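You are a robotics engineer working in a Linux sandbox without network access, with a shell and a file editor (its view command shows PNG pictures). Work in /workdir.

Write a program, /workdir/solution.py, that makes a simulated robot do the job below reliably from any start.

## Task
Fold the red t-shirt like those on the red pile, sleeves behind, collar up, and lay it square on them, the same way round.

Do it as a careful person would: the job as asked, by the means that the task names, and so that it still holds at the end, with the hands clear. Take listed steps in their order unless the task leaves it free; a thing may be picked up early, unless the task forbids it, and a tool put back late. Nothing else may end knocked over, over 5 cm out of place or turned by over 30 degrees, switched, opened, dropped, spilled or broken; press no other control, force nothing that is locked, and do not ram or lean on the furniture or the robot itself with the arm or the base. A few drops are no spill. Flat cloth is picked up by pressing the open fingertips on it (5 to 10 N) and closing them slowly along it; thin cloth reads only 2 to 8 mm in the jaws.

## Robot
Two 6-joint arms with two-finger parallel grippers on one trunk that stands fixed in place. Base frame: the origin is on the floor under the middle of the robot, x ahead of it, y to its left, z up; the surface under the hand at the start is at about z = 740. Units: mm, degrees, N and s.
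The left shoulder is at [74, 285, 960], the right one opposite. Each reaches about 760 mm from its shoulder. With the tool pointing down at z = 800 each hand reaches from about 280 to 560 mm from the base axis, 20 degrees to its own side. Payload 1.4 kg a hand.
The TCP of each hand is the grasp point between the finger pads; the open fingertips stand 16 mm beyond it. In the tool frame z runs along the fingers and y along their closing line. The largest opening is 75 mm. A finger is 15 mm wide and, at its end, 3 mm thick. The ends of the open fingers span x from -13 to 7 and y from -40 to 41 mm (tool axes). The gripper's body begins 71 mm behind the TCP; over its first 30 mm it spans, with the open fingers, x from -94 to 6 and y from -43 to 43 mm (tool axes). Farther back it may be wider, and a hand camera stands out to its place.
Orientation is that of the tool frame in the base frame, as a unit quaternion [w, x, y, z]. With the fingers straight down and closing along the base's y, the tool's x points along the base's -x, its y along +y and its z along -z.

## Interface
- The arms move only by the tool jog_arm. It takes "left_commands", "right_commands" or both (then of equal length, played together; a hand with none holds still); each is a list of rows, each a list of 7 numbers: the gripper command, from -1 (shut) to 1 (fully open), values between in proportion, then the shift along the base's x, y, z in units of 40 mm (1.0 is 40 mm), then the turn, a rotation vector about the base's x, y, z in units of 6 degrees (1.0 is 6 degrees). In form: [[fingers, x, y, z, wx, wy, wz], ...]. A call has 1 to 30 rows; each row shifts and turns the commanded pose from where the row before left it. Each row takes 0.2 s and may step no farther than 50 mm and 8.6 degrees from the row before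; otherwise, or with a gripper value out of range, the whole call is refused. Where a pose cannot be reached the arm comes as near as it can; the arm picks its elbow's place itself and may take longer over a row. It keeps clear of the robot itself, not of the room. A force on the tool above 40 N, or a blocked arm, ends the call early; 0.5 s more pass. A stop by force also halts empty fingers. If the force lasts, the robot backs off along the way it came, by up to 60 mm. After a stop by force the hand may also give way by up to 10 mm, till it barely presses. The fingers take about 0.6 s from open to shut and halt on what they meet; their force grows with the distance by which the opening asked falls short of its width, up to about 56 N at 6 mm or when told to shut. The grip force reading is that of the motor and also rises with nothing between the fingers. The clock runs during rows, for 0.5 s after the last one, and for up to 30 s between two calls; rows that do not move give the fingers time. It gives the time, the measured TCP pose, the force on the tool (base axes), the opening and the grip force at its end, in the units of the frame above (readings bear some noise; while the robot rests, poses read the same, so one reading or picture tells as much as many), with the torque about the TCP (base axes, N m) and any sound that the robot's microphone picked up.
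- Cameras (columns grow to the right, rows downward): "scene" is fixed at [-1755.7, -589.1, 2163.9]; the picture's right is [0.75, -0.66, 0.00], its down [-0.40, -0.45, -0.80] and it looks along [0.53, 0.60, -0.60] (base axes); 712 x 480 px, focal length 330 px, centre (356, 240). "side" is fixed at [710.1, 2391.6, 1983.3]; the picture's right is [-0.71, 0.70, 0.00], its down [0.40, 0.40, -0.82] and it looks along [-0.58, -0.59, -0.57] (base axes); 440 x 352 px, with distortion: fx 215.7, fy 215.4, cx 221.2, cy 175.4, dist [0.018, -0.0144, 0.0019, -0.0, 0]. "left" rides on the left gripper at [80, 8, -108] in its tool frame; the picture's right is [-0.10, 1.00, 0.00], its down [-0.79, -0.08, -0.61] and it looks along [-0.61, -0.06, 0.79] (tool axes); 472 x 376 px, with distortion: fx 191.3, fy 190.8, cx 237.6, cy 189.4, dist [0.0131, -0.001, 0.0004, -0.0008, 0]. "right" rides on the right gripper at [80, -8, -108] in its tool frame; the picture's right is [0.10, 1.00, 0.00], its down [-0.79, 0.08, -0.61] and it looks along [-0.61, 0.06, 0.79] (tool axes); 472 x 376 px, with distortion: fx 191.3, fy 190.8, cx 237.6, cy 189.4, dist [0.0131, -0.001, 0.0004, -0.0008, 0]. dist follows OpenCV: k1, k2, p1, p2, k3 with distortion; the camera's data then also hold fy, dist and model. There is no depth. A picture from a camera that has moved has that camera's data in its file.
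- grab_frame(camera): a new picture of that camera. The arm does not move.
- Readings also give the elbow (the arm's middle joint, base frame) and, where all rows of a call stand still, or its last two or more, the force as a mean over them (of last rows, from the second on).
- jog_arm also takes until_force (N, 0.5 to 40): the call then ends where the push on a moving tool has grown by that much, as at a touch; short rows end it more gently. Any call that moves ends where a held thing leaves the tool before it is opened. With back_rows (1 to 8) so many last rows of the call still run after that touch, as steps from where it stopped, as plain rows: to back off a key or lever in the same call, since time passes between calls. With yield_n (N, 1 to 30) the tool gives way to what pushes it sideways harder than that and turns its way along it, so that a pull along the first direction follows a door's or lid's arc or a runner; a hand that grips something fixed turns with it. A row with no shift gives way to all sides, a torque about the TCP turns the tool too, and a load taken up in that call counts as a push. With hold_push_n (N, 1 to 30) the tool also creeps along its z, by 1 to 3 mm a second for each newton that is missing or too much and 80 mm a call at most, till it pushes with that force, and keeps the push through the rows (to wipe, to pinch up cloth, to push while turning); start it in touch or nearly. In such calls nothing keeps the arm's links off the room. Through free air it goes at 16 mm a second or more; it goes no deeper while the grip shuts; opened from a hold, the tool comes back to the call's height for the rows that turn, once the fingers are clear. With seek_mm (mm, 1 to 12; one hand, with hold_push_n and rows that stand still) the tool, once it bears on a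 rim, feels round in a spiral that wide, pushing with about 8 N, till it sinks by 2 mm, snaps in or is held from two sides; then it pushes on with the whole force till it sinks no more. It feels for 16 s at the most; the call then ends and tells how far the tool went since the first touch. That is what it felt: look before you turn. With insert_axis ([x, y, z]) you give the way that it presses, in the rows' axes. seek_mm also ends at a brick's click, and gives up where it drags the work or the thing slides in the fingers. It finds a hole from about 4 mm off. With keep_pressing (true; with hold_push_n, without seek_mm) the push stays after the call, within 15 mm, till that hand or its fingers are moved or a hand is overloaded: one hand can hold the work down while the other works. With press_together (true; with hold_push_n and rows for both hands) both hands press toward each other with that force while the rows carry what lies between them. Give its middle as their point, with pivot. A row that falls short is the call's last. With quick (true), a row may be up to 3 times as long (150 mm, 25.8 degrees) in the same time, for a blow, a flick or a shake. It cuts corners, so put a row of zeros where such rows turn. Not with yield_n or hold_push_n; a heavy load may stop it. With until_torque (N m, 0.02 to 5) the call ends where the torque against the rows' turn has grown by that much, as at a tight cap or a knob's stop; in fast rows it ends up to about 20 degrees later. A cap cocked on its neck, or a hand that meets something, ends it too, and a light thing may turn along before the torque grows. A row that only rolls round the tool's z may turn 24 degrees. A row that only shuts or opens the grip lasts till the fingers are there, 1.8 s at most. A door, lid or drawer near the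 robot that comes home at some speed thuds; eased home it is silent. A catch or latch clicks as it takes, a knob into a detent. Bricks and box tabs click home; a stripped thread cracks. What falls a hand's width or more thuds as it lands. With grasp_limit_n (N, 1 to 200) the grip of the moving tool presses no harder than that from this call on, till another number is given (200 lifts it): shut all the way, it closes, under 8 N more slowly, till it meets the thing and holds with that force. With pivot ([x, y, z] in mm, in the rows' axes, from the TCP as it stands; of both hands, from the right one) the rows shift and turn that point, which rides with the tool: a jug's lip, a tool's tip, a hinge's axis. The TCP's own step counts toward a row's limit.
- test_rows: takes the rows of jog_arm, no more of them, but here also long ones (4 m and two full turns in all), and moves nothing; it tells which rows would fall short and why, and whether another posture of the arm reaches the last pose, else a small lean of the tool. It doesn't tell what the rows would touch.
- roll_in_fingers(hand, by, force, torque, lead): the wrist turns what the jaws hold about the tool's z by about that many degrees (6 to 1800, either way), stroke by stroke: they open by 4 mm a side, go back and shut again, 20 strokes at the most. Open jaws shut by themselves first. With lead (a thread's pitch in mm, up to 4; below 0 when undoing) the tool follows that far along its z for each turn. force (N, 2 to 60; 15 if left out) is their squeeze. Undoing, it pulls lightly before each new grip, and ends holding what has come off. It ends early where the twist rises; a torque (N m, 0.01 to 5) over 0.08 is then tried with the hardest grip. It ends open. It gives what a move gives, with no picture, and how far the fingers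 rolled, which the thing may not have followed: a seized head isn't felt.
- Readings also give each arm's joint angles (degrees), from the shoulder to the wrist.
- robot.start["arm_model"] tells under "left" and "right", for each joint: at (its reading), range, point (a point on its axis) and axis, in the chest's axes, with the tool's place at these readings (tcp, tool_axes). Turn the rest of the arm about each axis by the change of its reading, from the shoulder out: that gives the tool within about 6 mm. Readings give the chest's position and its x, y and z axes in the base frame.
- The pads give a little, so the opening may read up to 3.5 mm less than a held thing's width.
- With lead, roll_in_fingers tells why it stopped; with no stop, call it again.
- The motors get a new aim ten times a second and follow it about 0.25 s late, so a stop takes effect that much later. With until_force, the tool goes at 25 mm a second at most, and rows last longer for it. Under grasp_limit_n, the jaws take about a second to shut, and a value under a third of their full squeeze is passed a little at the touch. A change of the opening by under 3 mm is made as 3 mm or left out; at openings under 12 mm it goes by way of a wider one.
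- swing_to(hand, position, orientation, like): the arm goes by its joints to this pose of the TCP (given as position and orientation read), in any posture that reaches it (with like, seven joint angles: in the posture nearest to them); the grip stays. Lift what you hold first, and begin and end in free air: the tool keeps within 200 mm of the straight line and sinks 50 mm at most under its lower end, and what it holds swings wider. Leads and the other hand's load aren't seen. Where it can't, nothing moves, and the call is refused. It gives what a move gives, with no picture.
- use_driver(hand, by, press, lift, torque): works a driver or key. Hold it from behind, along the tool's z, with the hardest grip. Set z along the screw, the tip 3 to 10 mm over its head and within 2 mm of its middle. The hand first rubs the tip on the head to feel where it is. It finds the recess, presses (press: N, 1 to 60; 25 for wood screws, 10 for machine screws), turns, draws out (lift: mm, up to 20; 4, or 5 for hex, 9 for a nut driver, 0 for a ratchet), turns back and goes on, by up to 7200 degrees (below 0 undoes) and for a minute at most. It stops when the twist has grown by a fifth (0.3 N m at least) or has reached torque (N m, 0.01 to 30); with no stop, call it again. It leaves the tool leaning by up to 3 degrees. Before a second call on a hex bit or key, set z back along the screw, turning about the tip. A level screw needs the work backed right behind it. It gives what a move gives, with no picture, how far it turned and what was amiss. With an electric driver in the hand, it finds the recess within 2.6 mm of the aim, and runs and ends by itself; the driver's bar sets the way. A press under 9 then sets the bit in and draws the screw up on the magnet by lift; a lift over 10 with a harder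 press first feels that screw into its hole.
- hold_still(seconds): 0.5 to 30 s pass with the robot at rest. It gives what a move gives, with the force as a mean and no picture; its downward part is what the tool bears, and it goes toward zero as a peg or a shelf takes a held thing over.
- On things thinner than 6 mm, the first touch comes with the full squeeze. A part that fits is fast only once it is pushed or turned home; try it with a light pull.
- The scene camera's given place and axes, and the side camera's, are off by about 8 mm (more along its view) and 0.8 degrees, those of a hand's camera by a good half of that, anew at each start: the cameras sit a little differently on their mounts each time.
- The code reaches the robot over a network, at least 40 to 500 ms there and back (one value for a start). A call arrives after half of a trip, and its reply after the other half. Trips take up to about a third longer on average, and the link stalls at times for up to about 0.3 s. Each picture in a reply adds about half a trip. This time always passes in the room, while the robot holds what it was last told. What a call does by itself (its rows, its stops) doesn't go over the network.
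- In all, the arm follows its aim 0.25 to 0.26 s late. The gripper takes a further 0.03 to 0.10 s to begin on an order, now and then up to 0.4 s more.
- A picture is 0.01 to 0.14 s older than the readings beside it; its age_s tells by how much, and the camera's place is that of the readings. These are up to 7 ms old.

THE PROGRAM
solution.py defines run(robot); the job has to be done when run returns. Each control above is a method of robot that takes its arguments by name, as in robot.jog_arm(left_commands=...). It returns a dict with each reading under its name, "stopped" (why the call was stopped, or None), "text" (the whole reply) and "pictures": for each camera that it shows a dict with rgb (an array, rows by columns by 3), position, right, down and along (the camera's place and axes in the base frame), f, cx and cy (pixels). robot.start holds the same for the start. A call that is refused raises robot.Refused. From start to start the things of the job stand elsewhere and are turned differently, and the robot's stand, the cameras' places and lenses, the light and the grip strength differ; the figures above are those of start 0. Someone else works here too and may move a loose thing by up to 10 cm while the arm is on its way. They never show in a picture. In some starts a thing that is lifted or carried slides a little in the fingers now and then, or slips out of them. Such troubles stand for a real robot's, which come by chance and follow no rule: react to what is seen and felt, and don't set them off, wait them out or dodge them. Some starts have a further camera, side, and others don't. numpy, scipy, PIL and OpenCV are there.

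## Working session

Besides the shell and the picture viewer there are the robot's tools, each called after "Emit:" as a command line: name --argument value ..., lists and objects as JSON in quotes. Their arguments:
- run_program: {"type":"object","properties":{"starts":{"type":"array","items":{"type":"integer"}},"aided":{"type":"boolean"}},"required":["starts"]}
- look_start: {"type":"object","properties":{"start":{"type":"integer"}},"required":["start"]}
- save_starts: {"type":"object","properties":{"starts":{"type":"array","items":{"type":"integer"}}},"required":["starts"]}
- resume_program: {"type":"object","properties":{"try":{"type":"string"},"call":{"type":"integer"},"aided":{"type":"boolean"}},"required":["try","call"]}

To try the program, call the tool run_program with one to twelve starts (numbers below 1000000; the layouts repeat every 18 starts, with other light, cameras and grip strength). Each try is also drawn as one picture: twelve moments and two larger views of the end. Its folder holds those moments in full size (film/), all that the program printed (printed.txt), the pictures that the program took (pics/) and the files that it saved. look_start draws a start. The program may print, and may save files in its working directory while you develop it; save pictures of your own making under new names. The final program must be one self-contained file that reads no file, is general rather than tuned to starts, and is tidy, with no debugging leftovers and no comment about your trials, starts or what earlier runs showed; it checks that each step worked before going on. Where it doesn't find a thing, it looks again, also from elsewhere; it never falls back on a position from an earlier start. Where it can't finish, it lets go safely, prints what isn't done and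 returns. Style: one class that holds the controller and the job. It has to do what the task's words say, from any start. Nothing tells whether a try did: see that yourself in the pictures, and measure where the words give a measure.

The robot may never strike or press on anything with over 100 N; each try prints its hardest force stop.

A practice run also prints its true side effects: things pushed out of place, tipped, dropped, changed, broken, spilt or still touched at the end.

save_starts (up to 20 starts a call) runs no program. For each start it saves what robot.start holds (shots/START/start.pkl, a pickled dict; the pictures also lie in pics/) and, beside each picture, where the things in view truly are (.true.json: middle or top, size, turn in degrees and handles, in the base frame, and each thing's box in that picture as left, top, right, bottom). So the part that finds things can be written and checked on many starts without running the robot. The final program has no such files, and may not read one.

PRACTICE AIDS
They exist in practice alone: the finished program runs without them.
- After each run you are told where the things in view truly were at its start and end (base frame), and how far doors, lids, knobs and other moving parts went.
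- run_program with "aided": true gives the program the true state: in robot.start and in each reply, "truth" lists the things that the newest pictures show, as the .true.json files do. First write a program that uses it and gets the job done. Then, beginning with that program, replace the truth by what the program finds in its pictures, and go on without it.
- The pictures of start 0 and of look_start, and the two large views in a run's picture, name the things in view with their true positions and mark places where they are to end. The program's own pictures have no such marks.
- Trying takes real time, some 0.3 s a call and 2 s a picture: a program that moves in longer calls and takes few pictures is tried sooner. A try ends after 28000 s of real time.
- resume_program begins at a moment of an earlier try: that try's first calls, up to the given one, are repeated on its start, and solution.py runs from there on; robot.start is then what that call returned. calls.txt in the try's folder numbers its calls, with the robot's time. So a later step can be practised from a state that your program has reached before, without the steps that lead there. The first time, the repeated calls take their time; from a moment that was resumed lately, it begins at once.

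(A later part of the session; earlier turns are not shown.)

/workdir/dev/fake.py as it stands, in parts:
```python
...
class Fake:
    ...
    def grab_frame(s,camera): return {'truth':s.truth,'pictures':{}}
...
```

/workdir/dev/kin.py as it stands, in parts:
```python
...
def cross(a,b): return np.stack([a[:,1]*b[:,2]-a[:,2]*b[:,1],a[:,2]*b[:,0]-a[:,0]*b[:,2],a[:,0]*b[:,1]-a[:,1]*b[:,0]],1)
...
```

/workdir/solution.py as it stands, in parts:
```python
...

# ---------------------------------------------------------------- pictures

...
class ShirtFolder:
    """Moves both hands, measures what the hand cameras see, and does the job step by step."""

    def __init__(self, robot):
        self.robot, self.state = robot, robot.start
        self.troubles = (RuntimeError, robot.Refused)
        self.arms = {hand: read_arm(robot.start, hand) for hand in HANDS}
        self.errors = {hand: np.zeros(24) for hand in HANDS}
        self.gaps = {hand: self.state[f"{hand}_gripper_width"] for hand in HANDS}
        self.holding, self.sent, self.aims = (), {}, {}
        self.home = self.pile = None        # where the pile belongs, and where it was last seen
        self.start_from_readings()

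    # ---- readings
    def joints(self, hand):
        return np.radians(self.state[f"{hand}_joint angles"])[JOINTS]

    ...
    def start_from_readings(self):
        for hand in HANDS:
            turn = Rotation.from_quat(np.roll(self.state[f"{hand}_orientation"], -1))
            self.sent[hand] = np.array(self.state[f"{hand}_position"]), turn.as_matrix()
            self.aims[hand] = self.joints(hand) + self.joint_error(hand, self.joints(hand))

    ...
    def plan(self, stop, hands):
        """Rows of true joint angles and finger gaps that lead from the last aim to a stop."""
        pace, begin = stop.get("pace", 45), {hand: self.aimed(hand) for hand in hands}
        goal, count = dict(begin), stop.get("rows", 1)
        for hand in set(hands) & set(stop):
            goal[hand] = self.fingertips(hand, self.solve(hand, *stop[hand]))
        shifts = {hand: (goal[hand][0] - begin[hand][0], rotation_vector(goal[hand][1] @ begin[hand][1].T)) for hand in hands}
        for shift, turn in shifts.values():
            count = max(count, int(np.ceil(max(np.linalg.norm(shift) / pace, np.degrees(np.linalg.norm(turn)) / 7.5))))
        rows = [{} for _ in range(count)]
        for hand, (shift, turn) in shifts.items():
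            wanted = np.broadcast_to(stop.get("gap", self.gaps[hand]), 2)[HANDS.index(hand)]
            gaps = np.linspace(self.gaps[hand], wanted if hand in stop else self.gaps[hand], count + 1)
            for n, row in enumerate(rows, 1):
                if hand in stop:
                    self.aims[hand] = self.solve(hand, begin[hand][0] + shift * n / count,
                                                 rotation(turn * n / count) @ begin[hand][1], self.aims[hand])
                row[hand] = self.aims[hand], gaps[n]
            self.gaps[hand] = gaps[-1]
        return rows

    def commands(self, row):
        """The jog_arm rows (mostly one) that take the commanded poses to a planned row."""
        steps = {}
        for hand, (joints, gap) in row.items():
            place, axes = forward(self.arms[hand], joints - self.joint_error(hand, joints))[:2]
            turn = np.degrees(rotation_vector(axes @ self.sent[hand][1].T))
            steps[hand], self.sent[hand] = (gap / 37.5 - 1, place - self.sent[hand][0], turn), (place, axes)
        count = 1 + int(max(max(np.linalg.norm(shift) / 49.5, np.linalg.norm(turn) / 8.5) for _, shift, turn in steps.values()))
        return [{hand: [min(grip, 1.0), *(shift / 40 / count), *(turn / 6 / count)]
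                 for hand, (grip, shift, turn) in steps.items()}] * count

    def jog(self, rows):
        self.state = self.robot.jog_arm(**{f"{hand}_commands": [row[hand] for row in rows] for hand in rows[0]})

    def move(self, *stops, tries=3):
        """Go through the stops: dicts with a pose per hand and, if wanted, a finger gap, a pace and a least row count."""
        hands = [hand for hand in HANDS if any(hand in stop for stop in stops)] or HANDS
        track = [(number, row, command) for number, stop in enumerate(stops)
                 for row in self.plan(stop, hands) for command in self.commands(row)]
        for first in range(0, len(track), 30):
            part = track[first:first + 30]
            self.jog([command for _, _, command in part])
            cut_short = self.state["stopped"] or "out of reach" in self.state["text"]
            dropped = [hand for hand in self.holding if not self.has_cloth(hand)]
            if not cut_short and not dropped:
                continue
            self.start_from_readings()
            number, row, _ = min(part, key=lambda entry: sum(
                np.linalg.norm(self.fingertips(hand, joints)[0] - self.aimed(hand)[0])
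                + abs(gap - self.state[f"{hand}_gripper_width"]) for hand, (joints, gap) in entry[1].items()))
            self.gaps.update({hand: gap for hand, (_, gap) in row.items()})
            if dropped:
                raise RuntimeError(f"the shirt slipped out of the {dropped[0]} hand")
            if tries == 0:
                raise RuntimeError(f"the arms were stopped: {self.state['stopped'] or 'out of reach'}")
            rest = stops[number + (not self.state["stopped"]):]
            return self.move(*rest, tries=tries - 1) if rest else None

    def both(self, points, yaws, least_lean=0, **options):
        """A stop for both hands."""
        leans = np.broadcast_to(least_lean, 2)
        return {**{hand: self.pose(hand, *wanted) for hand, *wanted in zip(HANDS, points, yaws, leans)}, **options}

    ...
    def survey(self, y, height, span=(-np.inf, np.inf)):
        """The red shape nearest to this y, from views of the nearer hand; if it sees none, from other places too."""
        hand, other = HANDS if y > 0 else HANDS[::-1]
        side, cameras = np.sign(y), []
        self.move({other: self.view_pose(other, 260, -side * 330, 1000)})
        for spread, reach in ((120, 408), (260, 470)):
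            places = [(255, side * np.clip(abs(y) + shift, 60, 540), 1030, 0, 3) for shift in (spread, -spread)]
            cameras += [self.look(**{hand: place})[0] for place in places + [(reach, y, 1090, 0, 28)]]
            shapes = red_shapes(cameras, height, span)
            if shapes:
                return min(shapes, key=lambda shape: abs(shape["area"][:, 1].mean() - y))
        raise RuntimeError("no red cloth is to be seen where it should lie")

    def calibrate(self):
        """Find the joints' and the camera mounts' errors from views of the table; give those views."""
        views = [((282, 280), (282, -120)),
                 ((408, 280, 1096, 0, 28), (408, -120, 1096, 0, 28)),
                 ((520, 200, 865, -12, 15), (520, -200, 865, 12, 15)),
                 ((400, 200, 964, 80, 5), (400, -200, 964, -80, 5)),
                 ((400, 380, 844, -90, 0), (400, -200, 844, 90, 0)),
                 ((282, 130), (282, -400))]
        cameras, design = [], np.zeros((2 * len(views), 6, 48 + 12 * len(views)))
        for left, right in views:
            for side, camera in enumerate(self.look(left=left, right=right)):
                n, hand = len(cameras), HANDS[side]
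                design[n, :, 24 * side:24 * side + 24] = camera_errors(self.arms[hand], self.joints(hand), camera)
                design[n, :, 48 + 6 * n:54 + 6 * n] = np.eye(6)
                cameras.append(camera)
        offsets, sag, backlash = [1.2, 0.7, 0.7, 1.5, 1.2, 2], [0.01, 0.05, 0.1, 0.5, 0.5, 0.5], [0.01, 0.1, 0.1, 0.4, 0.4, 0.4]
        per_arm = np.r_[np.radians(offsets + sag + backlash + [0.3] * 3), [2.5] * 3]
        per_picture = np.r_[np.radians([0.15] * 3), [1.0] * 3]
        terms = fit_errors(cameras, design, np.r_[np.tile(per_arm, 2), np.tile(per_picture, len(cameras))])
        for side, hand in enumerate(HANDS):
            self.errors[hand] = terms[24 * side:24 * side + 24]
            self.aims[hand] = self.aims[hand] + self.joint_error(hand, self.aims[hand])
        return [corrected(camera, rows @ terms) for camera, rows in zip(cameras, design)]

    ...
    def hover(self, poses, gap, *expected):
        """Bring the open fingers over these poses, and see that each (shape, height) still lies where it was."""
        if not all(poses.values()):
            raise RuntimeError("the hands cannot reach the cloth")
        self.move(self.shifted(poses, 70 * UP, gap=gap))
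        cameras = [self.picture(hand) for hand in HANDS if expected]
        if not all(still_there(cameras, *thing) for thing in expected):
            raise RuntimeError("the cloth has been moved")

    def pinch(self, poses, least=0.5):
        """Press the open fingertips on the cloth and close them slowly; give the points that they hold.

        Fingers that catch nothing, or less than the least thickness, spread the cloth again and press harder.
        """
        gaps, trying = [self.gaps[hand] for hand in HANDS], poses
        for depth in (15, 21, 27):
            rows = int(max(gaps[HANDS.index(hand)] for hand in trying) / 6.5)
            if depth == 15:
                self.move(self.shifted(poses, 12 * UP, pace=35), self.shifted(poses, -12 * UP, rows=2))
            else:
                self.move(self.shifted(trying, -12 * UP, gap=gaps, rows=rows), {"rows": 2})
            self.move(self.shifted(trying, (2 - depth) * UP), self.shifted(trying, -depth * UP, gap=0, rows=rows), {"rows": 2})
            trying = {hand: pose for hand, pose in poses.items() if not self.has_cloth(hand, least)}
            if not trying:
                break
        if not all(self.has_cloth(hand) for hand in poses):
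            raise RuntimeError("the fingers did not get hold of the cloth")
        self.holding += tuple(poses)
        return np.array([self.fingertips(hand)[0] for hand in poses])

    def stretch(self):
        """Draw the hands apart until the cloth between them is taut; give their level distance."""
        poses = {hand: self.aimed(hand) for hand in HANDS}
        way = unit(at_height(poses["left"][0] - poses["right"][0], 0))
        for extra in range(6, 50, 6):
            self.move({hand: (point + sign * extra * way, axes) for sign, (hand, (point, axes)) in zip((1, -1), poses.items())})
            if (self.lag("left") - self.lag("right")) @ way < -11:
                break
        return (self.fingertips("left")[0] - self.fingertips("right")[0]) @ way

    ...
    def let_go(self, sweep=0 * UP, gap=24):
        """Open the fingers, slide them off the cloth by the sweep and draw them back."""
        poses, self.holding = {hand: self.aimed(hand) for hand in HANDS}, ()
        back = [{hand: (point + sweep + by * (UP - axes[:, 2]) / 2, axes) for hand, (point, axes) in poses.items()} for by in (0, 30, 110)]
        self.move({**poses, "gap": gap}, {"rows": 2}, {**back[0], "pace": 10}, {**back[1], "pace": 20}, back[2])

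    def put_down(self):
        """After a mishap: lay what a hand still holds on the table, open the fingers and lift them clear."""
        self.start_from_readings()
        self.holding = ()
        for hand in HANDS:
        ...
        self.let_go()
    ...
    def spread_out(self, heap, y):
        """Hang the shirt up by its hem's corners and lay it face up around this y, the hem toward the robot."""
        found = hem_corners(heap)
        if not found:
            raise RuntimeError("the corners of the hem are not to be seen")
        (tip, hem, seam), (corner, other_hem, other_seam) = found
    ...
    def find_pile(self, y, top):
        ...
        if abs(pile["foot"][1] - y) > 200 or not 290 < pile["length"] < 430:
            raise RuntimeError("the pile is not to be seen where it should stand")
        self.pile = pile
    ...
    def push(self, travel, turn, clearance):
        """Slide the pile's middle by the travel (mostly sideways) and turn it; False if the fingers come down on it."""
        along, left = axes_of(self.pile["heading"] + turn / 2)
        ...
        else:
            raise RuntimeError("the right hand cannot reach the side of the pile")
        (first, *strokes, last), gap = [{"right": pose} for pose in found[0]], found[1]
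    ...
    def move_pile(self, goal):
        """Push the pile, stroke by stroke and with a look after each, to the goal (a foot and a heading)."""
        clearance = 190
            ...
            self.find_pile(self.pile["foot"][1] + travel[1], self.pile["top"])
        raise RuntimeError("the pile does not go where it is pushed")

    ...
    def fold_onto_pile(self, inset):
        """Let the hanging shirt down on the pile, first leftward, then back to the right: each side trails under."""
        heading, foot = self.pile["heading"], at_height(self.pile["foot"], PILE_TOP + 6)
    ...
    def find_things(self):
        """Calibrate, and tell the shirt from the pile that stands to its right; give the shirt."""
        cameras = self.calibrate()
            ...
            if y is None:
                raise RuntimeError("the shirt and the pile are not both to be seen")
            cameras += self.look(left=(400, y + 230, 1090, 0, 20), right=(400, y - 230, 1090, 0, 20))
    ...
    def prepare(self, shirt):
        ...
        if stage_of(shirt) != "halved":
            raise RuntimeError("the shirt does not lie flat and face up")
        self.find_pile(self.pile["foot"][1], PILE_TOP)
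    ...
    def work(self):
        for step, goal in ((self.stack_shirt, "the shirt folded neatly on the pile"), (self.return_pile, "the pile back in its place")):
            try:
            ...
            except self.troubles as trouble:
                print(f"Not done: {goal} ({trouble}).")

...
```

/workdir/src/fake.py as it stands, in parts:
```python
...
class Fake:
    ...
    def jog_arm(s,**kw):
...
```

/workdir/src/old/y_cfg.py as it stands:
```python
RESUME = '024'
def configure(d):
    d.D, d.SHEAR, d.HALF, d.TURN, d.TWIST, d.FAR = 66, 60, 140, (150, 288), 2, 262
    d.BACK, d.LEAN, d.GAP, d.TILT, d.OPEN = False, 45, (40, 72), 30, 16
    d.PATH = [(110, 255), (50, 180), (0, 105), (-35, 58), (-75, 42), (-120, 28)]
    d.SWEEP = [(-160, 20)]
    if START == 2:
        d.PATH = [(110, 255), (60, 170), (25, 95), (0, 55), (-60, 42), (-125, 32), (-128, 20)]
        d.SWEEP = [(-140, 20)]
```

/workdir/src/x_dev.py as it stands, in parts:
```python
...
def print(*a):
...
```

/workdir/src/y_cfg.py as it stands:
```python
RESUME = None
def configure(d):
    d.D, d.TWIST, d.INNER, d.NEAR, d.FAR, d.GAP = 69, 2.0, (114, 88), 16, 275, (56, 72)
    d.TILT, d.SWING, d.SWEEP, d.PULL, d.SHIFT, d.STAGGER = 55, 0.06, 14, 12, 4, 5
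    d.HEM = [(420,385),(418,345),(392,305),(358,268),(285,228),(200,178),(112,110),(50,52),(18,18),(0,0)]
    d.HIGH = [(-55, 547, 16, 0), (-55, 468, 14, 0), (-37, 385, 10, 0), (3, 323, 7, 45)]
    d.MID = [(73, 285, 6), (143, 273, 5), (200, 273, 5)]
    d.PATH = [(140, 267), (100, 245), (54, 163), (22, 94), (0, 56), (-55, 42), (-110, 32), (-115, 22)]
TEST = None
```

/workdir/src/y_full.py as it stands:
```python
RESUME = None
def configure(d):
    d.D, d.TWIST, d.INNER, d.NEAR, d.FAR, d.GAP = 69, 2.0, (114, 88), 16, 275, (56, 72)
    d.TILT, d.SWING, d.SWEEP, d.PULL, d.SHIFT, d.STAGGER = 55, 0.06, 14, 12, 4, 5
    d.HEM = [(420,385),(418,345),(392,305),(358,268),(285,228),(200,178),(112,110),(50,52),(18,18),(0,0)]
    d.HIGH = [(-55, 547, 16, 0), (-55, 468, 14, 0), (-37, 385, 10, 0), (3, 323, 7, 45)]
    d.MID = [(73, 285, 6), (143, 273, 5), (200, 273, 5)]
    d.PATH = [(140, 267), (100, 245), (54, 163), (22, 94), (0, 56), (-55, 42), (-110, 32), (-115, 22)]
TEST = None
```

```bash
cd /workdir/src; mkdir -p old/v37; cp a_geo.py b_see.py c_ctl.py d_job.py x_dev.py y_full.py old/v37/
cat > a_geo.py <<'E'
"""Folds a red t-shirt like those on the red pile and lays it on them.

The shirt is spread out face up, its lower half is folded under, and its sides are folded under as it
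is let down on the pile. That takes both hands, so the pile is slid into their reach and back again.

Lengths are in mm, in the robot's base frame. Headings, yaws and leans are in degrees.
Pairs of values hold the left hand's first.
"""
import cv2
import numpy as np
from scipy import ndimage
from scipy.spatial.transform import Rotation

HANDS = ("left", "right")
UP = np.array([0.0, 0.0, 1.0])
TABLE = 740.0                   # height of the table top
PILE_TOP = TABLE + 36           # height of the pile's outline ...
FULL_PILE_TOP = PILE_TOP + 16   # ... and with the shirt on it
FINGERTIP = 16.0                # the fingertips stand this far beyond the TCP
JOINTS = [0, 1, 3, 4, 5, 6]     # the six real joints among the seven readings

# Where both hands can work: the halved shirt lies on the left, and the pile is slid up beside it.
# A folded shirt's "foot" is the middle of its near edge.
SHIRT_Y = 240.0
WORK_HEADING = -5.0
WORK_PLACE = {"foot": np.array([290.0, -180.0, 0.0]), "heading": WORK_HEADING}

# The hem fold: its distance below the print, and the hands' way to their last place as (ahead, height).
BELOW_PRINT = 68.0
HEM_PATH = [(420, 385), (418, 345), (392, 305), (358, 268), (285, 228), (200, 178), (112, 110), (50, 52),
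            (18, 18), (0, 0)]

# The side folds: where the hands pinch the halved shirt, and how wide they open for it.
PINCH_AHEAD = (16, 275)         # from its near edge
PINCH_ASIDE = (116, 90)         # from its middle line to the inner fingertip
PINCH_GAP = (56, 72)

# The hands' way over the pile, as (left of its middle line, height above it, twist of their line).
LOWERING = [(-55, 549, 16), (-55, 470, 14), (-37, 387, 10), (3, 325, 7)]
LEFTWARD = [(73, 287, 6), (143, 275, 5), (200, 275, 5)]
RIGHTWARD = [(140, 269, 0), (100, 247, 0), (54, 164, 0), (22, 95, 0), (0, 56, 0), (-55, 42, 0),
             (-110, 32, 0), (-115, 22, 0)]


# ---------------------------------------------------------------- geometry

def vec(*values):
    return np.array(values, float)


def unit(vector):
    return vector / np.linalg.norm(vector)


def rotation(vector):
    return cv2.Rodrigues(np.asarray(vector, float))[0]


def rotation_vector(matrix):
    return Rotation.from_matrix(matrix).as_rotvec()


def axes_of(heading):
    """The level unit vectors along a heading and to the left of it."""
    c, s = np.cos(np.radians(heading)), np.sin(np.radians(heading))
    return vec(c, s, 0), vec(-s, c, 0)


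def heading_of(vector):
    return np.degrees(np.arctan2(vector[1], vector[0]))


def at_height(point, z):
    return vec(point[0], point[1], z)


def bar(middle, length, heading=0.0):
    """The ends, left one first, of a level line that lies across the heading."""
    return middle + np.outer([0.5, -0.5], length * axes_of(heading)[1])


def middle_of(pile):
    return pile["foot"] + 184 * axes_of(pile["heading"])[0]


def tool_axes(yaw, lean=0.0, toward=None):
    """Fingers down and closing across the yaw, then leant so that they point `toward`."""
    across = axes_of(yaw if toward is None else toward)[1]
    return rotation(-np.radians(lean) * across) @ rotation(np.radians(yaw) * UP) @ np.diag([-1.0, 1, -1])


# -------------------------------------------------------------- kinematics

def read_arm(start, hand):
    model = start["arm_model"][hand]
    chest, frame = np.array(start["chest position"]), np.array(start["chest axes"]).T
    limits = np.array(model["range"])[JOINTS] + [4, -4]
    limits[2, 0] = 30       # a straighter elbow is close to singular
    axes = np.array(model["axis"])[JOINTS] @ frame.T
    return {"at": np.radians(model["at"])[JOINTS],
            "limits": np.radians(limits).T,
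            "points": np.array(model["point"])[JOINTS] @ frame.T + chest,
            "axes": axes / np.linalg.norm(axes, axis=1)[:, None],
            "tcp": frame @ model["tcp"] + chest,
            "tool": Rotation.from_matrix(frame @ np.array(model["tool_axes"]).T).as_matrix()}


def forward(arm, joints):
    """The tool's place and axes, and the joints' points and axes, at these joint angles."""
    turn, shift, points, axes = np.eye(3), np.zeros(3), [], []
    for point, axis, angle in zip(arm["points"], arm["axes"], joints - arm["at"]):
        points.append(turn @ point + shift)
        axes.append(turn @ axis)
        turn = turn @ rotation(axis * angle)
        shift = points[-1] - turn @ point
    return turn @ arm["tcp"] + shift, turn @ arm["tool"], np.array(points), np.array(axes)


def inverse(arm, place, axes, joints):
    """Joint angles that reach the place, with the tool's axes as near as the limits allow."""
    weight = 10.0
    joints = np.clip(joints, *arm["limits"])
    for _ in range(40):
        now, now_axes, points, hinges = forward(arm, joints)
        error = np.r_[place - now, weight * rotation_vector(axes @ now_axes.T)]
        jacobian = np.vstack([np.cross(hinges, now - points).T, weight * hinges.T])
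        damping = 20 + 30 * np.linalg.norm(error[:3])
        free, step = np.ones(6, bool), np.zeros(6)
        for _ in range(4):
            part = jacobian[:, free]
            rest = error - jacobian[:, ~free] @ step[~free]
            step[free] = np.linalg.solve(part.T @ part + damping * np.eye(free.sum()), part.T @ rest)
            allowed = np.clip(joints + step, *arm["limits"]) - joints
            blocked, step = np.abs(allowed - step) > 1e-9, allowed
            if not blocked.any():
                break
            free &= ~blocked
        joints = joints + step * min(1, 0.4 / max(np.abs(step).max(), 1e-9))
        if np.abs(step).max() < 1e-3:
            break
    return joints


def joint_errors(arm, joints):
    """Matrix from an arm's 18 error terms (offset, sag, backlash) to its joints' errors."""
    place, axes, points, hinges = forward(arm, joints)
    links = [(1, 1.2, (points[1] + points[2]) / 2), (2, 1.0, (points[2] + points[3]) / 2),
             (4, 0.5, points[4]), (5, 0.8, place - 110 * axes[:, 2])]
    torque = sum(0.0098 * mass * (np.cross(UP, centre - points) * hinges).sum(1) * (np.arange(6) <= last)
                 for last, mass, centre in links)
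    return np.hstack([np.eye(6), np.diag(torque), np.diag(np.tanh(torque / 0.08))])


def camera_errors(arm, joints, camera):
    """Matrix from those terms and the mount's six to the turn and shift of the hand's camera."""
    _, axes, points, hinges = forward(arm, joints)
    jacobian = np.vstack([hinges.T, np.cross(hinges, camera["position"] - points).T])
    return np.hstack([jacobian @ joint_errors(arm, joints), np.kron(np.eye(2), axes)])


# ---------------------------------------------------------------- pictures

def corrected(camera, error):
    turn = rotation(error[:3])
    return {**camera, "position": camera["position"] + error[3:],
            **{name: turn @ camera[name] for name in ("right", "down", "along")}}


def sample(camera, image, points):
    """The image's values where the camera sees the points; zero outside the picture."""
    rays = (points - camera["position"]).astype("f4")
    depth = np.maximum(rays @ np.float32(camera["along"]), 1)
    x, y = rays @ np.float32(camera["right"]) / depth, rays @ np.float32(camera["down"]) / depth
    k1, k2, p1, p2, k3 = camera.get("dist", (0, 0, 0, 0, 0))
    r2 = np.minimum(x * x + y * y, 4)
    gain = 1 + r2 * (k1 + r2 * (k2 + r2 * k3))
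    column = camera["cx"] + camera["f"] * (x * gain + 2 * p1 * x * y + p2 * (r2 + 2 * x * x))
    row = camera["cy"] + camera.get("fy", camera["f"]) * (y * gain + 2 * p2 * x * y + p1 * (r2 + 2 * y * y))
    return cv2.remap(image, (column - 0.5).astype("f4"), (row - 0.5).astype("f4"), cv2.INTER_LINEAR)


def grown(mask, by):
    return cv2.dilate(mask.astype("u1"), np.ones((2 * by + 1, 2 * by + 1))) > 0


def colour_layers(rgb):
    """Per pixel: redness (0 to 1), log brightness, is bare wood, is not hidden by the robot."""
    log = np.log(rgb.astype("f4") + 6)
    smooth = cv2.GaussianBlur(log, (0, 0), 1)
    warm, yellow, bright = smooth[..., 0] - smooth[..., 1], smooth[..., 1] - smooth[..., 2], smooth.mean(2)
    red = warm > 0.55
    likely = ~red & (yellow > 0.17) & (bright > 4.3)
    if not likely.any():
        likely = np.ones_like(red)
    warm0, yellow0, bright0 = (np.median(layer[likely]) for layer in (warm, yellow, bright))
    wood = (np.abs(warm - warm0) < 0.11) & (np.abs(yellow - yellow0) < 0.15) & (bright > bright0 - 0.55)
    rim = grown(red, 3) & (bright > bright0 - 1) & (warm > warm0 - 0.05)
    robot = grown((warm < warm0 - 0.03) & (yellow < yellow0 - 0.12) & (bright < bright0 - 0.45), 3)
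    known = red | wood | rim & grown(wood, 4)
    return np.dstack([np.clip((warm - 0.3) / 0.5, 0, 1), log.mean(2), ~grown(~wood, 1), known & ~robot]).astype("f4")


def table_features(camera, layers, points, blur, grain_weight):
    """The cloth's outline and the wood's grain as one camera sees them on the table, and their weights."""
    def soften(image, sigma=blur):
        return cv2.GaussianBlur(image, (0, 0), sigma)

    rays = (points - camera["position"]).astype("f4")
    distance = np.linalg.norm(rays, axis=2)
    quality = np.clip(-rays[..., 2] / distance * (400 / distance) ** 2, 0, 1)
    cloth, table = sample(camera, layers, points + 7 * UP), sample(camera, layers, points)
    known = soften(cloth[..., 3])
    outline = soften(cloth[..., 0] * cloth[..., 3]) / (known + 1e-3)
    wood = (table[..., 2] > 0.99).astype("f4")
    shade, bare = table[..., 1] * wood, soften(wood)
    grain = soften(shade) / (bare + 1e-3) - soften(shade, 4 * blur) / (soften(wood, 4 * blur) + 1e-3)
    weights = [np.clip(5 * known - 4, 0, 1) * (0.15 if grain_weight else 1),
               np.clip(5 * bare - 4, 0, 1) * grain_weight]
    return [outline / 0.12, grain / 0.012], quality * np.array(weights), rays


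def disagreement(value, weight, rays, cell):
    """Normal matrix and gradient, by each camera's turn and shift, of how the cameras differ on a feature."""
    def mean(images):
        return (images * weight).sum(0) / (weight.sum(0) + 1e-6)

    weight = weight / (1 + (value - mean(value)) ** 2)
    slope_x, slope_y = (mean(slope) for slope in np.gradient(value, cell, axis=(1, 2)))
    used = ((weight > 0.02).sum(0) > 1) & (np.hypot(slope_x, slope_y) > 0.01)
    slope, residual = np.c_[slope_x[used], slope_y[used]], value - mean(value)
    normal, gradient, weighted = np.zeros((6 * len(rays), 6 * len(rays))), np.zeros(6 * len(rays)), []
    for n, ray in enumerate(rays[:, used]):
        pull = np.c_[slope, -(slope * ray[:, :2]).sum(1) / ray[:, 2]]
        jacobian, block = -np.c_[np.cross(ray, pull), pull].astype(float), slice(6 * n, 6 * n + 6)
        weighted.append(jacobian * weight[n][used][:, None])
        normal[block, block] = weighted[-1].T @ jacobian
        gradient[block] = weighted[-1].T @ residual[n][used]
    weighted = np.hstack(weighted)
    return normal - weighted.T @ (weighted / (weight.sum(0)[used][:, None] + 1e-6)), gradient


def fit_errors(cameras, design, spread):
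    """The error terms with which all cameras agree on the table (Gauss-Newton, coarse to fine).

    design[n] takes the terms to the turn and shift of camera n; spread holds their likely sizes.
    """
    layers = [colour_layers(camera["rgb"]) for camera in cameras]
    terms, flat = np.zeros(len(spread)), np.vstack(design)
    for cell, blur, grain_weight in [(10, 24, 0)] * 3 + [(6, 12, 0)] * 3 + [(4, 6, 0.3)] * 3 + [(3, 3, 1)] * 4:
        points = np.dstack(np.broadcast_arrays(*np.ogrid[230:860:cell, -700:600:cell], TABLE))
        views = [table_features(corrected(camera, rows @ terms), layer, points, blur / cell, grain_weight)
                 for camera, layer, rows in zip(cameras, layers, design)]
        values, weights, rays = (np.array(part, "f4") for part in zip(*views))
        features = [disagreement(values[:, n], weights[:, n], rays, cell) for n in (0, 1)]
        normal, gradient = (sum(parts) * (cell / blur) ** 2 / 12 for parts in zip(*features))
        terms -= 1.3 * np.linalg.solve(flat.T @ normal @ flat + np.diag(spread ** -2.0),
                                       flat.T @ gradient + terms / spread ** 2)
    return terms
E
cat > b_see.py <<'E'


# ------------------------------------------------------- shapes on the table

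CELL = 2.0
GRID = np.dstack(np.broadcast_arrays(*np.ogrid[100:940:CELL, -900:760:CELL], 0.0))


def red_map(cameras, height):
    """Which cells of the grid look red at this height; near and steep views count the most."""
    points = GRID + height * UP
    total, weight = 0, 1e-9
    for camera in cameras:
        seen = sample(camera, colour_layers(camera["rgb"]), points)
        rays = (points - camera["position"]) / 400
        quality = (rays[..., 2] ** 2 / (rays ** 2).sum(2) ** 2) ** 2 * (seen[..., 3] > 0.99)
        total, weight = total + quality * seen[..., 0], weight + quality
    return ndimage.binary_opening(cv2.GaussianBlur(total / weight, (0, 0), 0.7) > 0.5, np.ones((2, 2)))


def red_shapes(cameras, height, span=(-np.inf, np.inf)):
    """The red things of this height within this span of y, each with its outline, its area and its print.

    Things that touch are parted at the narrow place between them.
    """
    def filled(cells):
        return ndimage.binary_fill_holes(ndimage.binary_closing(cells, np.ones((13, 13))))

    red = red_map(cameras, height)
    cloth = filled(red) & filled(red_map(cameras, TABLE + 4)) & (GRID[..., 1] > span[0]) & (GRID[..., 1] < span[1])
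    cores = ndimage.label(ndimage.distance_transform_edt(cloth) * CELL > 45)[0]
    cores, count = ndimage.label((cores > 0) & (np.bincount(cores.ravel())[cores] * CELL ** 2 > 1200))
    owner = cloth * cores[tuple(ndimage.distance_transform_edt(cores == 0, return_indices=True)[1])]
    shapes = []
    for mask in (ndimage.binary_propagation(cores == n, mask=owner == n) for n in range(1, count + 1)):
        if mask.sum() * CELL ** 2 > 15000:
            edge = max(cv2.findContours(mask.astype("u1"), cv2.RETR_EXTERNAL, cv2.CHAIN_APPROX_NONE)[0], key=len)
            pale = ndimage.binary_erosion(mask, iterations=3) & ~red
            patches = ndimage.label(grown(pale, 5))[0] * pale
            largest = pale & (patches == np.bincount(patches[pale], minlength=1).argmax())
            shapes.append({"outline": evenly(GRID[edge[::-1, 0, 1], edge[::-1, 0, 0], :2]),
                           "area": GRID[mask][:, :2], "print": GRID[largest][:, :2]})
    return shapes


def middle_y(shape):
    return shape["area"][:, 1].mean()


def shows_print(shape):
    return len(shape["print"]) * CELL ** 2 >= 1200


def evenly(outline):
    """A closed outline, smoothed, running anticlockwise with a point every millimetre."""
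    outline = ndimage.gaussian_filter1d(outline, 1.0, axis=0, mode="wrap")
    closed = np.vstack([outline, outline[:1]])
    if (closed[:-1, 0] * closed[1:, 1] - closed[1:, 0] * closed[:-1, 1]).sum() < 0:
        closed = closed[::-1]
    along = np.r_[0, np.cumsum(np.linalg.norm(np.diff(closed, axis=0), axis=1))]
    return np.stack([np.interp(np.arange(along[-1]), along, column) for column in closed.T], 1)


def bends(outline, span):
    """How far the outline turns at each point, judged over this span; corners that jut out are positive."""
    before, after = outline - np.roll(outline, span, 0), np.roll(outline, -span, 0) - outline
    return np.degrees(np.arctan2(before[:, 0] * after[:, 1] - before[:, 1] * after[:, 0], (before * after).sum(1)))


def corners(outline, span, least):
    """Indices of the corners that turn by at least this much."""
    bend = bends(outline, span)
    return np.flatnonzero((bend == ndimage.maximum_filter1d(bend, 2 * span - 1, mode="wrap")) & (bend > least))


def edge_from(outline, index, first, last):
    """Middle, direction (away from the index) and roughness of the outline between these offsets."""
    points = outline[(index + np.linspace(first, last, 30).astype(int)) % len(outline)]
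    middle = points.mean(0)
    _, spread, directions = np.linalg.svd(points - middle)
    return middle, directions[0] * np.sign(directions[0] @ (points[-1] - points[0])), spread[1] / 30 ** 0.5


def crossing(point, direction, other, other_direction):
    return point + direction * np.linalg.solve(np.c_[direction, -other_direction], other - point)[0]


def hem_corners(shape):
    """The hem's corners in a heap, each as (corner, way along the hem, way along the side seam); else None.

    One forms the heap's long tip; the other is the square corner about a hem's width from it.
    """
    outline, middle = shape["outline"], shape["area"].mean(0)
    tip = outline[np.argmax(np.linalg.norm(outline - middle, axis=1))]
    found = []
    for index in corners(outline, 24, 50):
        to_tip = tip - outline[index]
        distance = np.linalg.norm(to_tip)
        edges = [edge_from(outline, index, 10 * way, 45 * way) for way in (1, -1)]
        hem, seam = sorted(edges, key=lambda edge: -edge[1] @ to_tip)
        if 280 < distance < 470 and abs(hem[1] @ seam[1]) < 0.6 and hem[1] @ to_tip > 0.8 * distance:
            misfit = hem[2] + seam[2] + abs(distance - 370) / 40
            found.append((misfit, crossing(*hem[:2], *seam[:2]), hem[1], seam[1]))
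    if not found:
        return None
    square = min(found, key=lambda entry: entry[0])[1:]
    outward = unit(tip - middle)
    sideways = vec(-outward[1], outward[0])
    way = np.sign(sideways @ (square[0] - middle))
    near_tip = np.linalg.norm(outline - tip, axis=1) < 90
    index = np.argmax(np.where(near_tip, outline @ (outward + 0.8 * way * sideways), -np.inf))
    point, seam, _ = edge_from(outline, index, 12 * way, 90 * way)
    hem = way * vec(-seam[1], seam[0])
    end = np.percentile((outline[near_tip & ((outline - point) @ hem < 22)] - point) @ seam, 10)
    return (point + end * seam, hem, seam), square


def rectangle(shape, clear_to=np.inf):
    """A folded shirt's heading (judged from its outline up to this y), foot, width and length."""
    outline = shape["outline"]
    clear = outline[:, 1] < max(clear_to, outline[:, 1].min() + 100)
    steps = (np.roll(outline, -10, 0) - np.roll(outline, 10, 0))[clear]
    angles = np.arctan2(steps[:, 1], steps[:, 0])
    mean = np.exp(4j * angles).mean()
    for _ in range(3):
        agrees = np.cos(4 * angles - np.angle(mean)) > 0.8
        mean = np.exp(4j * angles[agrees]).mean()
    heading = np.degrees(np.angle(mean)) / 4
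    along, left = axes_of(heading)
    ahead, aside = outline @ along[:2], outline @ left[:2]

    def sides(values, others):
        inner = np.abs(others - (others.max() + others.min()) / 2) < 0.35 * np.ptp(others)
        low = values < (values.max() + values.min()) / 2
        return np.median(values[inner & low]), np.median(values[inner & ~low])

    near, (right_side, left_side) = sides(ahead, aside)[0], sides(aside, ahead)
    return {"heading": heading, "foot": near * along + (left_side + right_side) / 2 * left,
            "width": left_side - right_side, "length": ahead.max() - near}


def extent(shape, point, way):
    """The two places (lowest first) where the line through the point along `way` leaves the shape."""
    offsets = shape["outline"] - point[:2]
    along = offsets[np.abs(offsets @ vec(-way[1], way[0])) < 12] @ way[:2]
    return np.median(along[along < along.mean()]), np.median(along[along > along.mean()])


def collar_tips(shape, along, left):
    """The two tips of the collar, left one first, at the far end of a shirt that lies face up; else None."""
    outline = shape["outline"]
    bend, ahead, aside = bends(outline, 14), outline @ along[:2], (outline - shape["print"].mean(0)) @ left[:2]
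    tips = [index for index in corners(outline, 14, 18) if ahead[index] > ahead.max() - 70]
    pairs = []
    for a in tips:
        for b in tips:
            misfit = abs(aside[a] - aside[b] - 138) + abs(ahead[a] - ahead[b]) / 2 + abs(aside[a] + aside[b]) / 4
            if misfit < 50:
                pairs.append((misfit - (bend[a] + bend[b]) / 4, a, b))
    return outline[list(min(pairs)[1:])] if pairs else None


def print_start(shape, along):
    """Where the print begins, measured along this direction."""
    return np.percentile(shape["print"] @ along[:2], 3)


def stage_of(shape):
    """How the shirt lies: "spread" or "halved" (both face up, collar away from the robot), or in a "heap"."""
    box = rectangle(shape)
    if not shows_print(shape) or abs(box["heading"]) > 20:
        return "heap"
    along, left = axes_of(box["heading"])
    below_print = print_start(shape, along) - box["foot"] @ along
    low, high = extent(shape, at_height(shape["print"].mean(0), 0) - 55 * along, left)
    if min(-low, high) > 150 and 15 < below_print < 110 and 320 < box["length"] < 410:
        return "halved"
    return "spread" if min(-low, high) > 150 and 220 < below_print < 400 else "heap"


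def still_there(cameras, shape, height):
    """Whether these close pictures show the shape's edge where it was."""
    outline = shape["outline"]
    steps = (np.roll(outline, -8, 0) - np.roll(outline, 8, 0))[::8]
    outward = 14 * steps[:, ::-1] * [1, -1] / np.linalg.norm(steps, axis=1)[:, None]
    points = np.insert([outline[::8] - outward, outline[::8] + outward], 2, height, axis=2)
    votes = []
    for camera in cameras:
        inside, outside = sample(camera, colour_layers(camera["rgb"]), points)
        rays = points[1] - camera["position"]
        clear = (inside[:, 3] > 0.99) & (outside[:, 3] > 0.99) & (-rays[:, 2] > 0.55 * np.linalg.norm(rays, axis=1))
        votes += list(((inside[:, 0] > 0.5) & (outside[:, 0] < 0.5))[clear])
    return len(votes) < 10 or np.mean(votes) > 0.4


def stacking_fault(shape, pile):
    """What is amiss with the shirt that lies on top in this shape, given the pile as it was before; else None."""
    axes = np.array(axes_of(pile["heading"]))[:, :2].T
    ahead, aside = ((shape["outline"] - pile["foot"][:2]) @ axes).T
    if not shows_print(shape):
        return "it does not lie face up"
    if abs(((shape["print"].mean(0) - pile["foot"][:2]) @ axes)[1]) > 25:
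        return "it does not lie in the middle of the pile"
    if max(np.abs(aside).max() - pile["width"] / 2, -ahead.min(), ahead.max() - pile["length"]) > 30:
        return "it sticks out over the pile"
    return None
E
cat > c_ctl.py <<'E'


# ------------------------------------------------------ controller and job

class ShirtFolder:
    """Moves both hands, measures what the hand cameras see, and does the job step by step.

    A pose is (the fingertips' point, the tool's axes). A stop is a dict with a pose for one hand or for
    each and, if wanted, a finger "gap", a "pace" (mm a row) and a least number of "rows".
    """

    def __init__(self, robot):
        self.robot, self.state = robot, robot.start
        self.troubles = (RuntimeError, ValueError, robot.Refused)
        self.arms = {hand: read_arm(robot.start, hand) for hand in HANDS}
        self.errors = {hand: np.zeros(24) for hand in HANDS}
        self.gaps = {hand: self.state[f"{hand}_gripper_width"] for hand in HANDS}
        self.sent, self.aims = {}, {}       # each hand's commanded pose, and the true joint angles that it stands for
        self.holding = ()                   # the hands that should have cloth in them
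        self.home = self.pile = None        # where the pile belongs, and where it was last seen
        self.start_from_readings()

    # ---- readings

    def joints(self, hand):
        return np.radians(self.state[f"{hand}_joint angles"])[JOINTS]

    def joint_error(self, hand, joints):
        return joint_errors(self.arms[hand], joints) @ self.errors[hand][:18]

    def true_joints(self, hand):
        return self.joints(hand) + self.joint_error(hand, self.joints(hand))

    def start_from_readings(self):
        for hand in HANDS:
            turn = Rotation.from_quat(np.roll(self.state[f"{hand}_orientation"], -1))
            self.sent[hand] = np.array(self.state[f"{hand}_position"]), turn.as_matrix()
            self.aims[hand] = self.true_joints(hand)

    def fingertips(self, hand, joints=None):
        """The pose at these true joint angles (left out: now)."""
        place, axes = forward(self.arms[hand], self.true_joints(hand) if joints is None else joints)[:2]
        return place + FINGERTIP * axes[:, 2], axes

    def aimed(self, hand):
        return self.fingertips(hand, self.aims[hand])

    def lag(self, hand):
        return np.array(self.state[f"{hand}_position"]) - self.sent[hand][0]

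    def has_cloth(self, hand, least=0.5):
        return least < self.state[f"{hand}_gripper_width"] < 15

    # ---- poses

    def bearing(self, hand, point):
        return heading_of(point - self.arms[hand]["points"][0])

    def solve(self, hand, point, axes, joints=None):
        if joints is None:
            joints = np.radians([-self.bearing(hand, point), 20, 90, 50, 90, 0])
        return inverse(self.arms[hand], point - FINGERTIP * axes[:, 2], axes, joints)

    def reaches(self, hand, point, axes, slack=0.03):
        got, got_axes = self.fingertips(hand, self.solve(hand, point, axes))
        return np.linalg.norm(got - point) < 1 and np.linalg.norm(rotation_vector(got_axes @ axes.T)) < slack

    def pose(self, hand, point, yaw, least_lean=0):
        """A pose at the point, leant away from the shoulder as little as it takes."""
        point = np.asarray(point, float)
        for lean in range(least_lean, 126, 5):
            axes = tool_axes(yaw, lean, self.bearing(hand, point))
            if self.reaches(hand, point, axes):
                break
        return point, axes

    def pinch_pose(self, hand, point, yaw, most_lean=48):
        """A pose with both fingertips on the surface at the point, as near to upright and to the yaw as can be.

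        Pressed down, the fingertips slide a little away from the shoulder. Leant further, the camera would touch.
        """
        bearing = self.bearing(hand, point)
        options = [(lean, share * (bearing - yaw))
                   for lean in range(0, most_lean + 1, 3) for share in (0, 0.15, 0.3, 0.5, 0.75, 1)]
        for lean, swing in sorted(options, key=lambda option: option[0] + abs(option[1])):
            tip = point - 5 * axes_of(bearing)[0] + 7 * np.sin(np.radians(lean)) * UP
            axes = tool_axes(yaw + swing, lean)
            if self.reaches(hand, tip - 15 * UP, axes) and self.reaches(hand, tip + 12 * UP, axes):
                return tip, axes
        return None

    def view_pose(self, hand, x, y, z=1050, yaw=0, lean=8):
        return vec(x, y, z), tool_axes(yaw, lean, self.bearing(hand, vec(x, y, z)) if yaw else 0)

    def both(self, points, yaws, least_lean=0, **options):
        """A stop for both hands."""
        leans = np.broadcast_to(least_lean, 2)
        return {**{hand: self.pose(hand, *wanted) for hand, *wanted in zip(HANDS, points, yaws, leans)}, **options}

    def shifted(self, poses, by, **options):
        return {**{hand: (point + by, axes) for hand, (point, axes) in poses.items()}, **options}

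    # ---- motion

    def plan(self, stop, hands):
        """Rows of true joint angles and finger gaps that lead from the last aim to a stop."""
        ways, count = {}, stop.get("rows", 1)
        for hand in hands:
            point, axes = self.aimed(hand)
            goal = self.fingertips(hand, self.solve(hand, *stop[hand])) if hand in stop else (point, axes)
            shift, turn = goal[0] - point, rotation_vector(goal[1] @ axes.T)
            needed = max(np.linalg.norm(shift) / stop.get("pace", 45), np.degrees(np.linalg.norm(turn)) / 7.5)
            ways[hand], count = (point, axes, shift, turn), max(count, int(np.ceil(needed)))
        rows = [{} for _ in range(count)]
        for hand, (point, axes, shift, turn) in ways.items():
            wanted = np.broadcast_to(stop.get("gap", self.gaps[hand]), 2)[HANDS.index(hand)]
            gaps = np.linspace(self.gaps[hand], wanted if hand in stop else self.gaps[hand], count + 1)
            for n, row in enumerate(rows, 1):
                if hand in stop:
                    pose = point + shift * n / count, rotation(turn * n / count) @ axes
                    self.aims[hand] = self.solve(hand, *pose, self.aims[hand])
                row[hand] = self.aims[hand], gaps[n]
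            self.gaps[hand] = gaps[-1]
        return rows

    def commands(self, row):
        """The jog_arm rows (mostly one) that take the commanded poses to a planned row."""
        steps, count = {}, 1
        for hand, (joints, gap) in row.items():
            place, axes = forward(self.arms[hand], joints - self.joint_error(hand, joints))[:2]
            shift, turn = place - self.sent[hand][0], np.degrees(rotation_vector(axes @ self.sent[hand][1].T))
            steps[hand], self.sent[hand] = (min(gap / 37.5 - 1, 1.0), shift, turn), (place, axes)
            count = max(count, 1 + int(max(np.linalg.norm(shift) / 49.5, np.linalg.norm(turn) / 8.5)))
        return [{hand: [grip, *(shift / 40 / count), *(turn / 6 / count)]
                 for hand, (grip, shift, turn) in steps.items()}] * count

    def jog(self, rows):
        self.state = self.robot.jog_arm(**{f"{hand}_commands": [row[hand] for row in rows] for hand in rows[0]})

    def distance_to(self, row):
        return sum(np.linalg.norm(self.fingertips(hand, joints)[0] - self.fingertips(hand)[0])
                   + abs(gap - self.state[f"{hand}_gripper_width"]) for hand, (joints, gap) in row.items())

    def move(self, *stops, tries=3):
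        """Go through the stops, seeing that held cloth stays held. A move that is cut short is taken up again."""
        hands = [hand for hand in HANDS if any(hand in stop for stop in stops)] or HANDS
        track = [(number, row, command) for number, stop in enumerate(stops)
                 for row in self.plan(stop, hands) for command in self.commands(row)]
        for first in range(0, len(track), 30):
            part = track[first:first + 30]
            self.jog([command for _, _, command in part])
            cut_short = self.state["stopped"] or "out of reach" in self.state["text"]
            dropped = [hand for hand in self.holding if not self.has_cloth(hand)]
            if not cut_short and not dropped:
                continue
            self.start_from_readings()
            number, row, _ = min(part, key=lambda entry: self.distance_to(entry[1]))
            self.gaps.update({hand: gap for hand, (_, gap) in row.items()})
            if dropped:
                raise RuntimeError(f"the shirt slipped out of the {dropped[0]} hand")
            if tries == 0:
                raise RuntimeError(f"the arms were stopped: {self.state['stopped'] or 'out of reach'}")
            rest = stops[number + (not self.state["stopped"]):]
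            if rest:
                self.move(*rest, tries=tries - 1)
            return

    # ---- looking

    def picture(self, hand):
        camera = self.robot.grab_frame(camera=hand)["pictures"][hand]
        return corrected(camera, camera_errors(self.arms[hand], self.joints(hand), camera) @ self.errors[hand])

    def look(self, **places):
        """Pictures from above the table, with the hands at these places (the arguments of view_pose)."""
        self.move({**{hand: self.view_pose(hand, *place) for hand, place in places.items()}, "gap": 8})
        return [self.picture(hand) for hand in places]

    def survey(self, y, height, span=(-np.inf, np.inf)):
        """The red shape nearest to this y, from views of the nearer hand; if it sees none, from other places too."""
        hand, other = HANDS if y > 0 else HANDS[::-1]
        side, cameras = 1 if y > 0 else -1, []
        self.move({other: self.view_pose(other, 260, -side * 330, 1000)})
        for spread, reach in ((120, 408), (260, 470)):
            places = [(255, side * np.clip(abs(y) + shift, 60, 540), 1030, 0, 3) for shift in (spread, -spread)]
            cameras += [self.look(**{hand: place})[0] for place in places + [(reach, y, 1090, 0, 28)]]
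            shapes = red_shapes(cameras, height, span)
            if shapes:
                return min(shapes, key=lambda shape: abs(middle_y(shape) - y))
        raise RuntimeError("no red cloth is to be seen where it should lie")

    def calibrate(self):
        """Find the joints' and the camera mounts' errors from views of the table; give those views."""
        views = [((282, 280), (282, -120)),
                 ((408, 280, 1096, 0, 28), (408, -120, 1096, 0, 28)),
                 ((520, 200, 865, -12, 15), (520, -200, 865, 12, 15)),
                 ((400, 200, 964, 80, 5), (400, -200, 964, -80, 5)),
                 ((400, 380, 844, -90, 0), (400, -200, 844, 90, 0)),
                 ((282, 130), (282, -400))]
        cameras, design = [], np.zeros((2 * len(views), 6, 48 + 12 * len(views)))
        for left, right in views:
            for side, camera in enumerate(self.look(left=left, right=right)):
                n, hand = len(cameras), HANDS[side]
                design[n, :, 24 * side:24 * side + 24] = camera_errors(self.arms[hand], self.joints(hand), camera)
                design[n, :, 48 + 6 * n:54 + 6 * n] = np.eye(6)
                cameras.append(camera)
        offsets = [1.2, 0.7, 0.7, 1.5, 1.2, 2]
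        sag = [0.01, 0.05, 0.1, 0.5, 0.5, 0.5]
        backlash = [0.01, 0.1, 0.1, 0.4, 0.4, 0.4]
        per_arm = np.r_[np.radians(offsets + sag + backlash + [0.3] * 3), [2.5] * 3]
        per_picture = np.r_[np.radians([0.15] * 3), [1.0] * 3]
        terms = fit_errors(cameras, design, np.r_[np.tile(per_arm, 2), np.tile(per_picture, len(cameras))])
        for side, hand in enumerate(HANDS):
            self.errors[hand] = terms[24 * side:24 * side + 24]
            self.aims[hand] = self.aims[hand] + self.joint_error(hand, self.aims[hand])
        return [corrected(camera, rows @ terms) for camera, rows in zip(cameras, design)]

    # ---- handling cloth

    def hover(self, poses, gap, *expected):
        """Bring the open fingers over these poses, and see that each (shape, height) still lies where it was."""
        if not all(poses.values()):
            raise RuntimeError("the hands cannot reach the cloth")
        self.move(self.shifted(poses, 70 * UP, gap=gap))
        cameras = [self.picture(hand) for hand in HANDS if expected]
        if not all(still_there(cameras, *thing) for thing in expected):
            raise RuntimeError("the cloth has been moved")

    def pinch(self, poses, least=0.5):
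        """Press the open fingertips on the cloth and close them slowly; give the points that they hold.

        Fingers that catch nothing, or less than the least thickness, spread the cloth again and press harder.
        """
        gaps, trying = [self.gaps[hand] for hand in HANDS], poses
        for attempt, depth in enumerate((15, 21, 27)):
            rows = int(max(gaps[HANDS.index(hand)] for hand in trying) / 6.5)
            if attempt == 0:
                self.move(self.shifted(poses, 12 * UP, pace=35), self.shifted(poses, -12 * UP, rows=2))
            else:
                self.move(self.shifted(trying, -12 * UP, gap=gaps, rows=rows), {"rows": 2})
            self.move(self.shifted(trying, (2 - depth) * UP), self.shifted(trying, -depth * UP, gap=0, rows=rows),
                      {"rows": 2})
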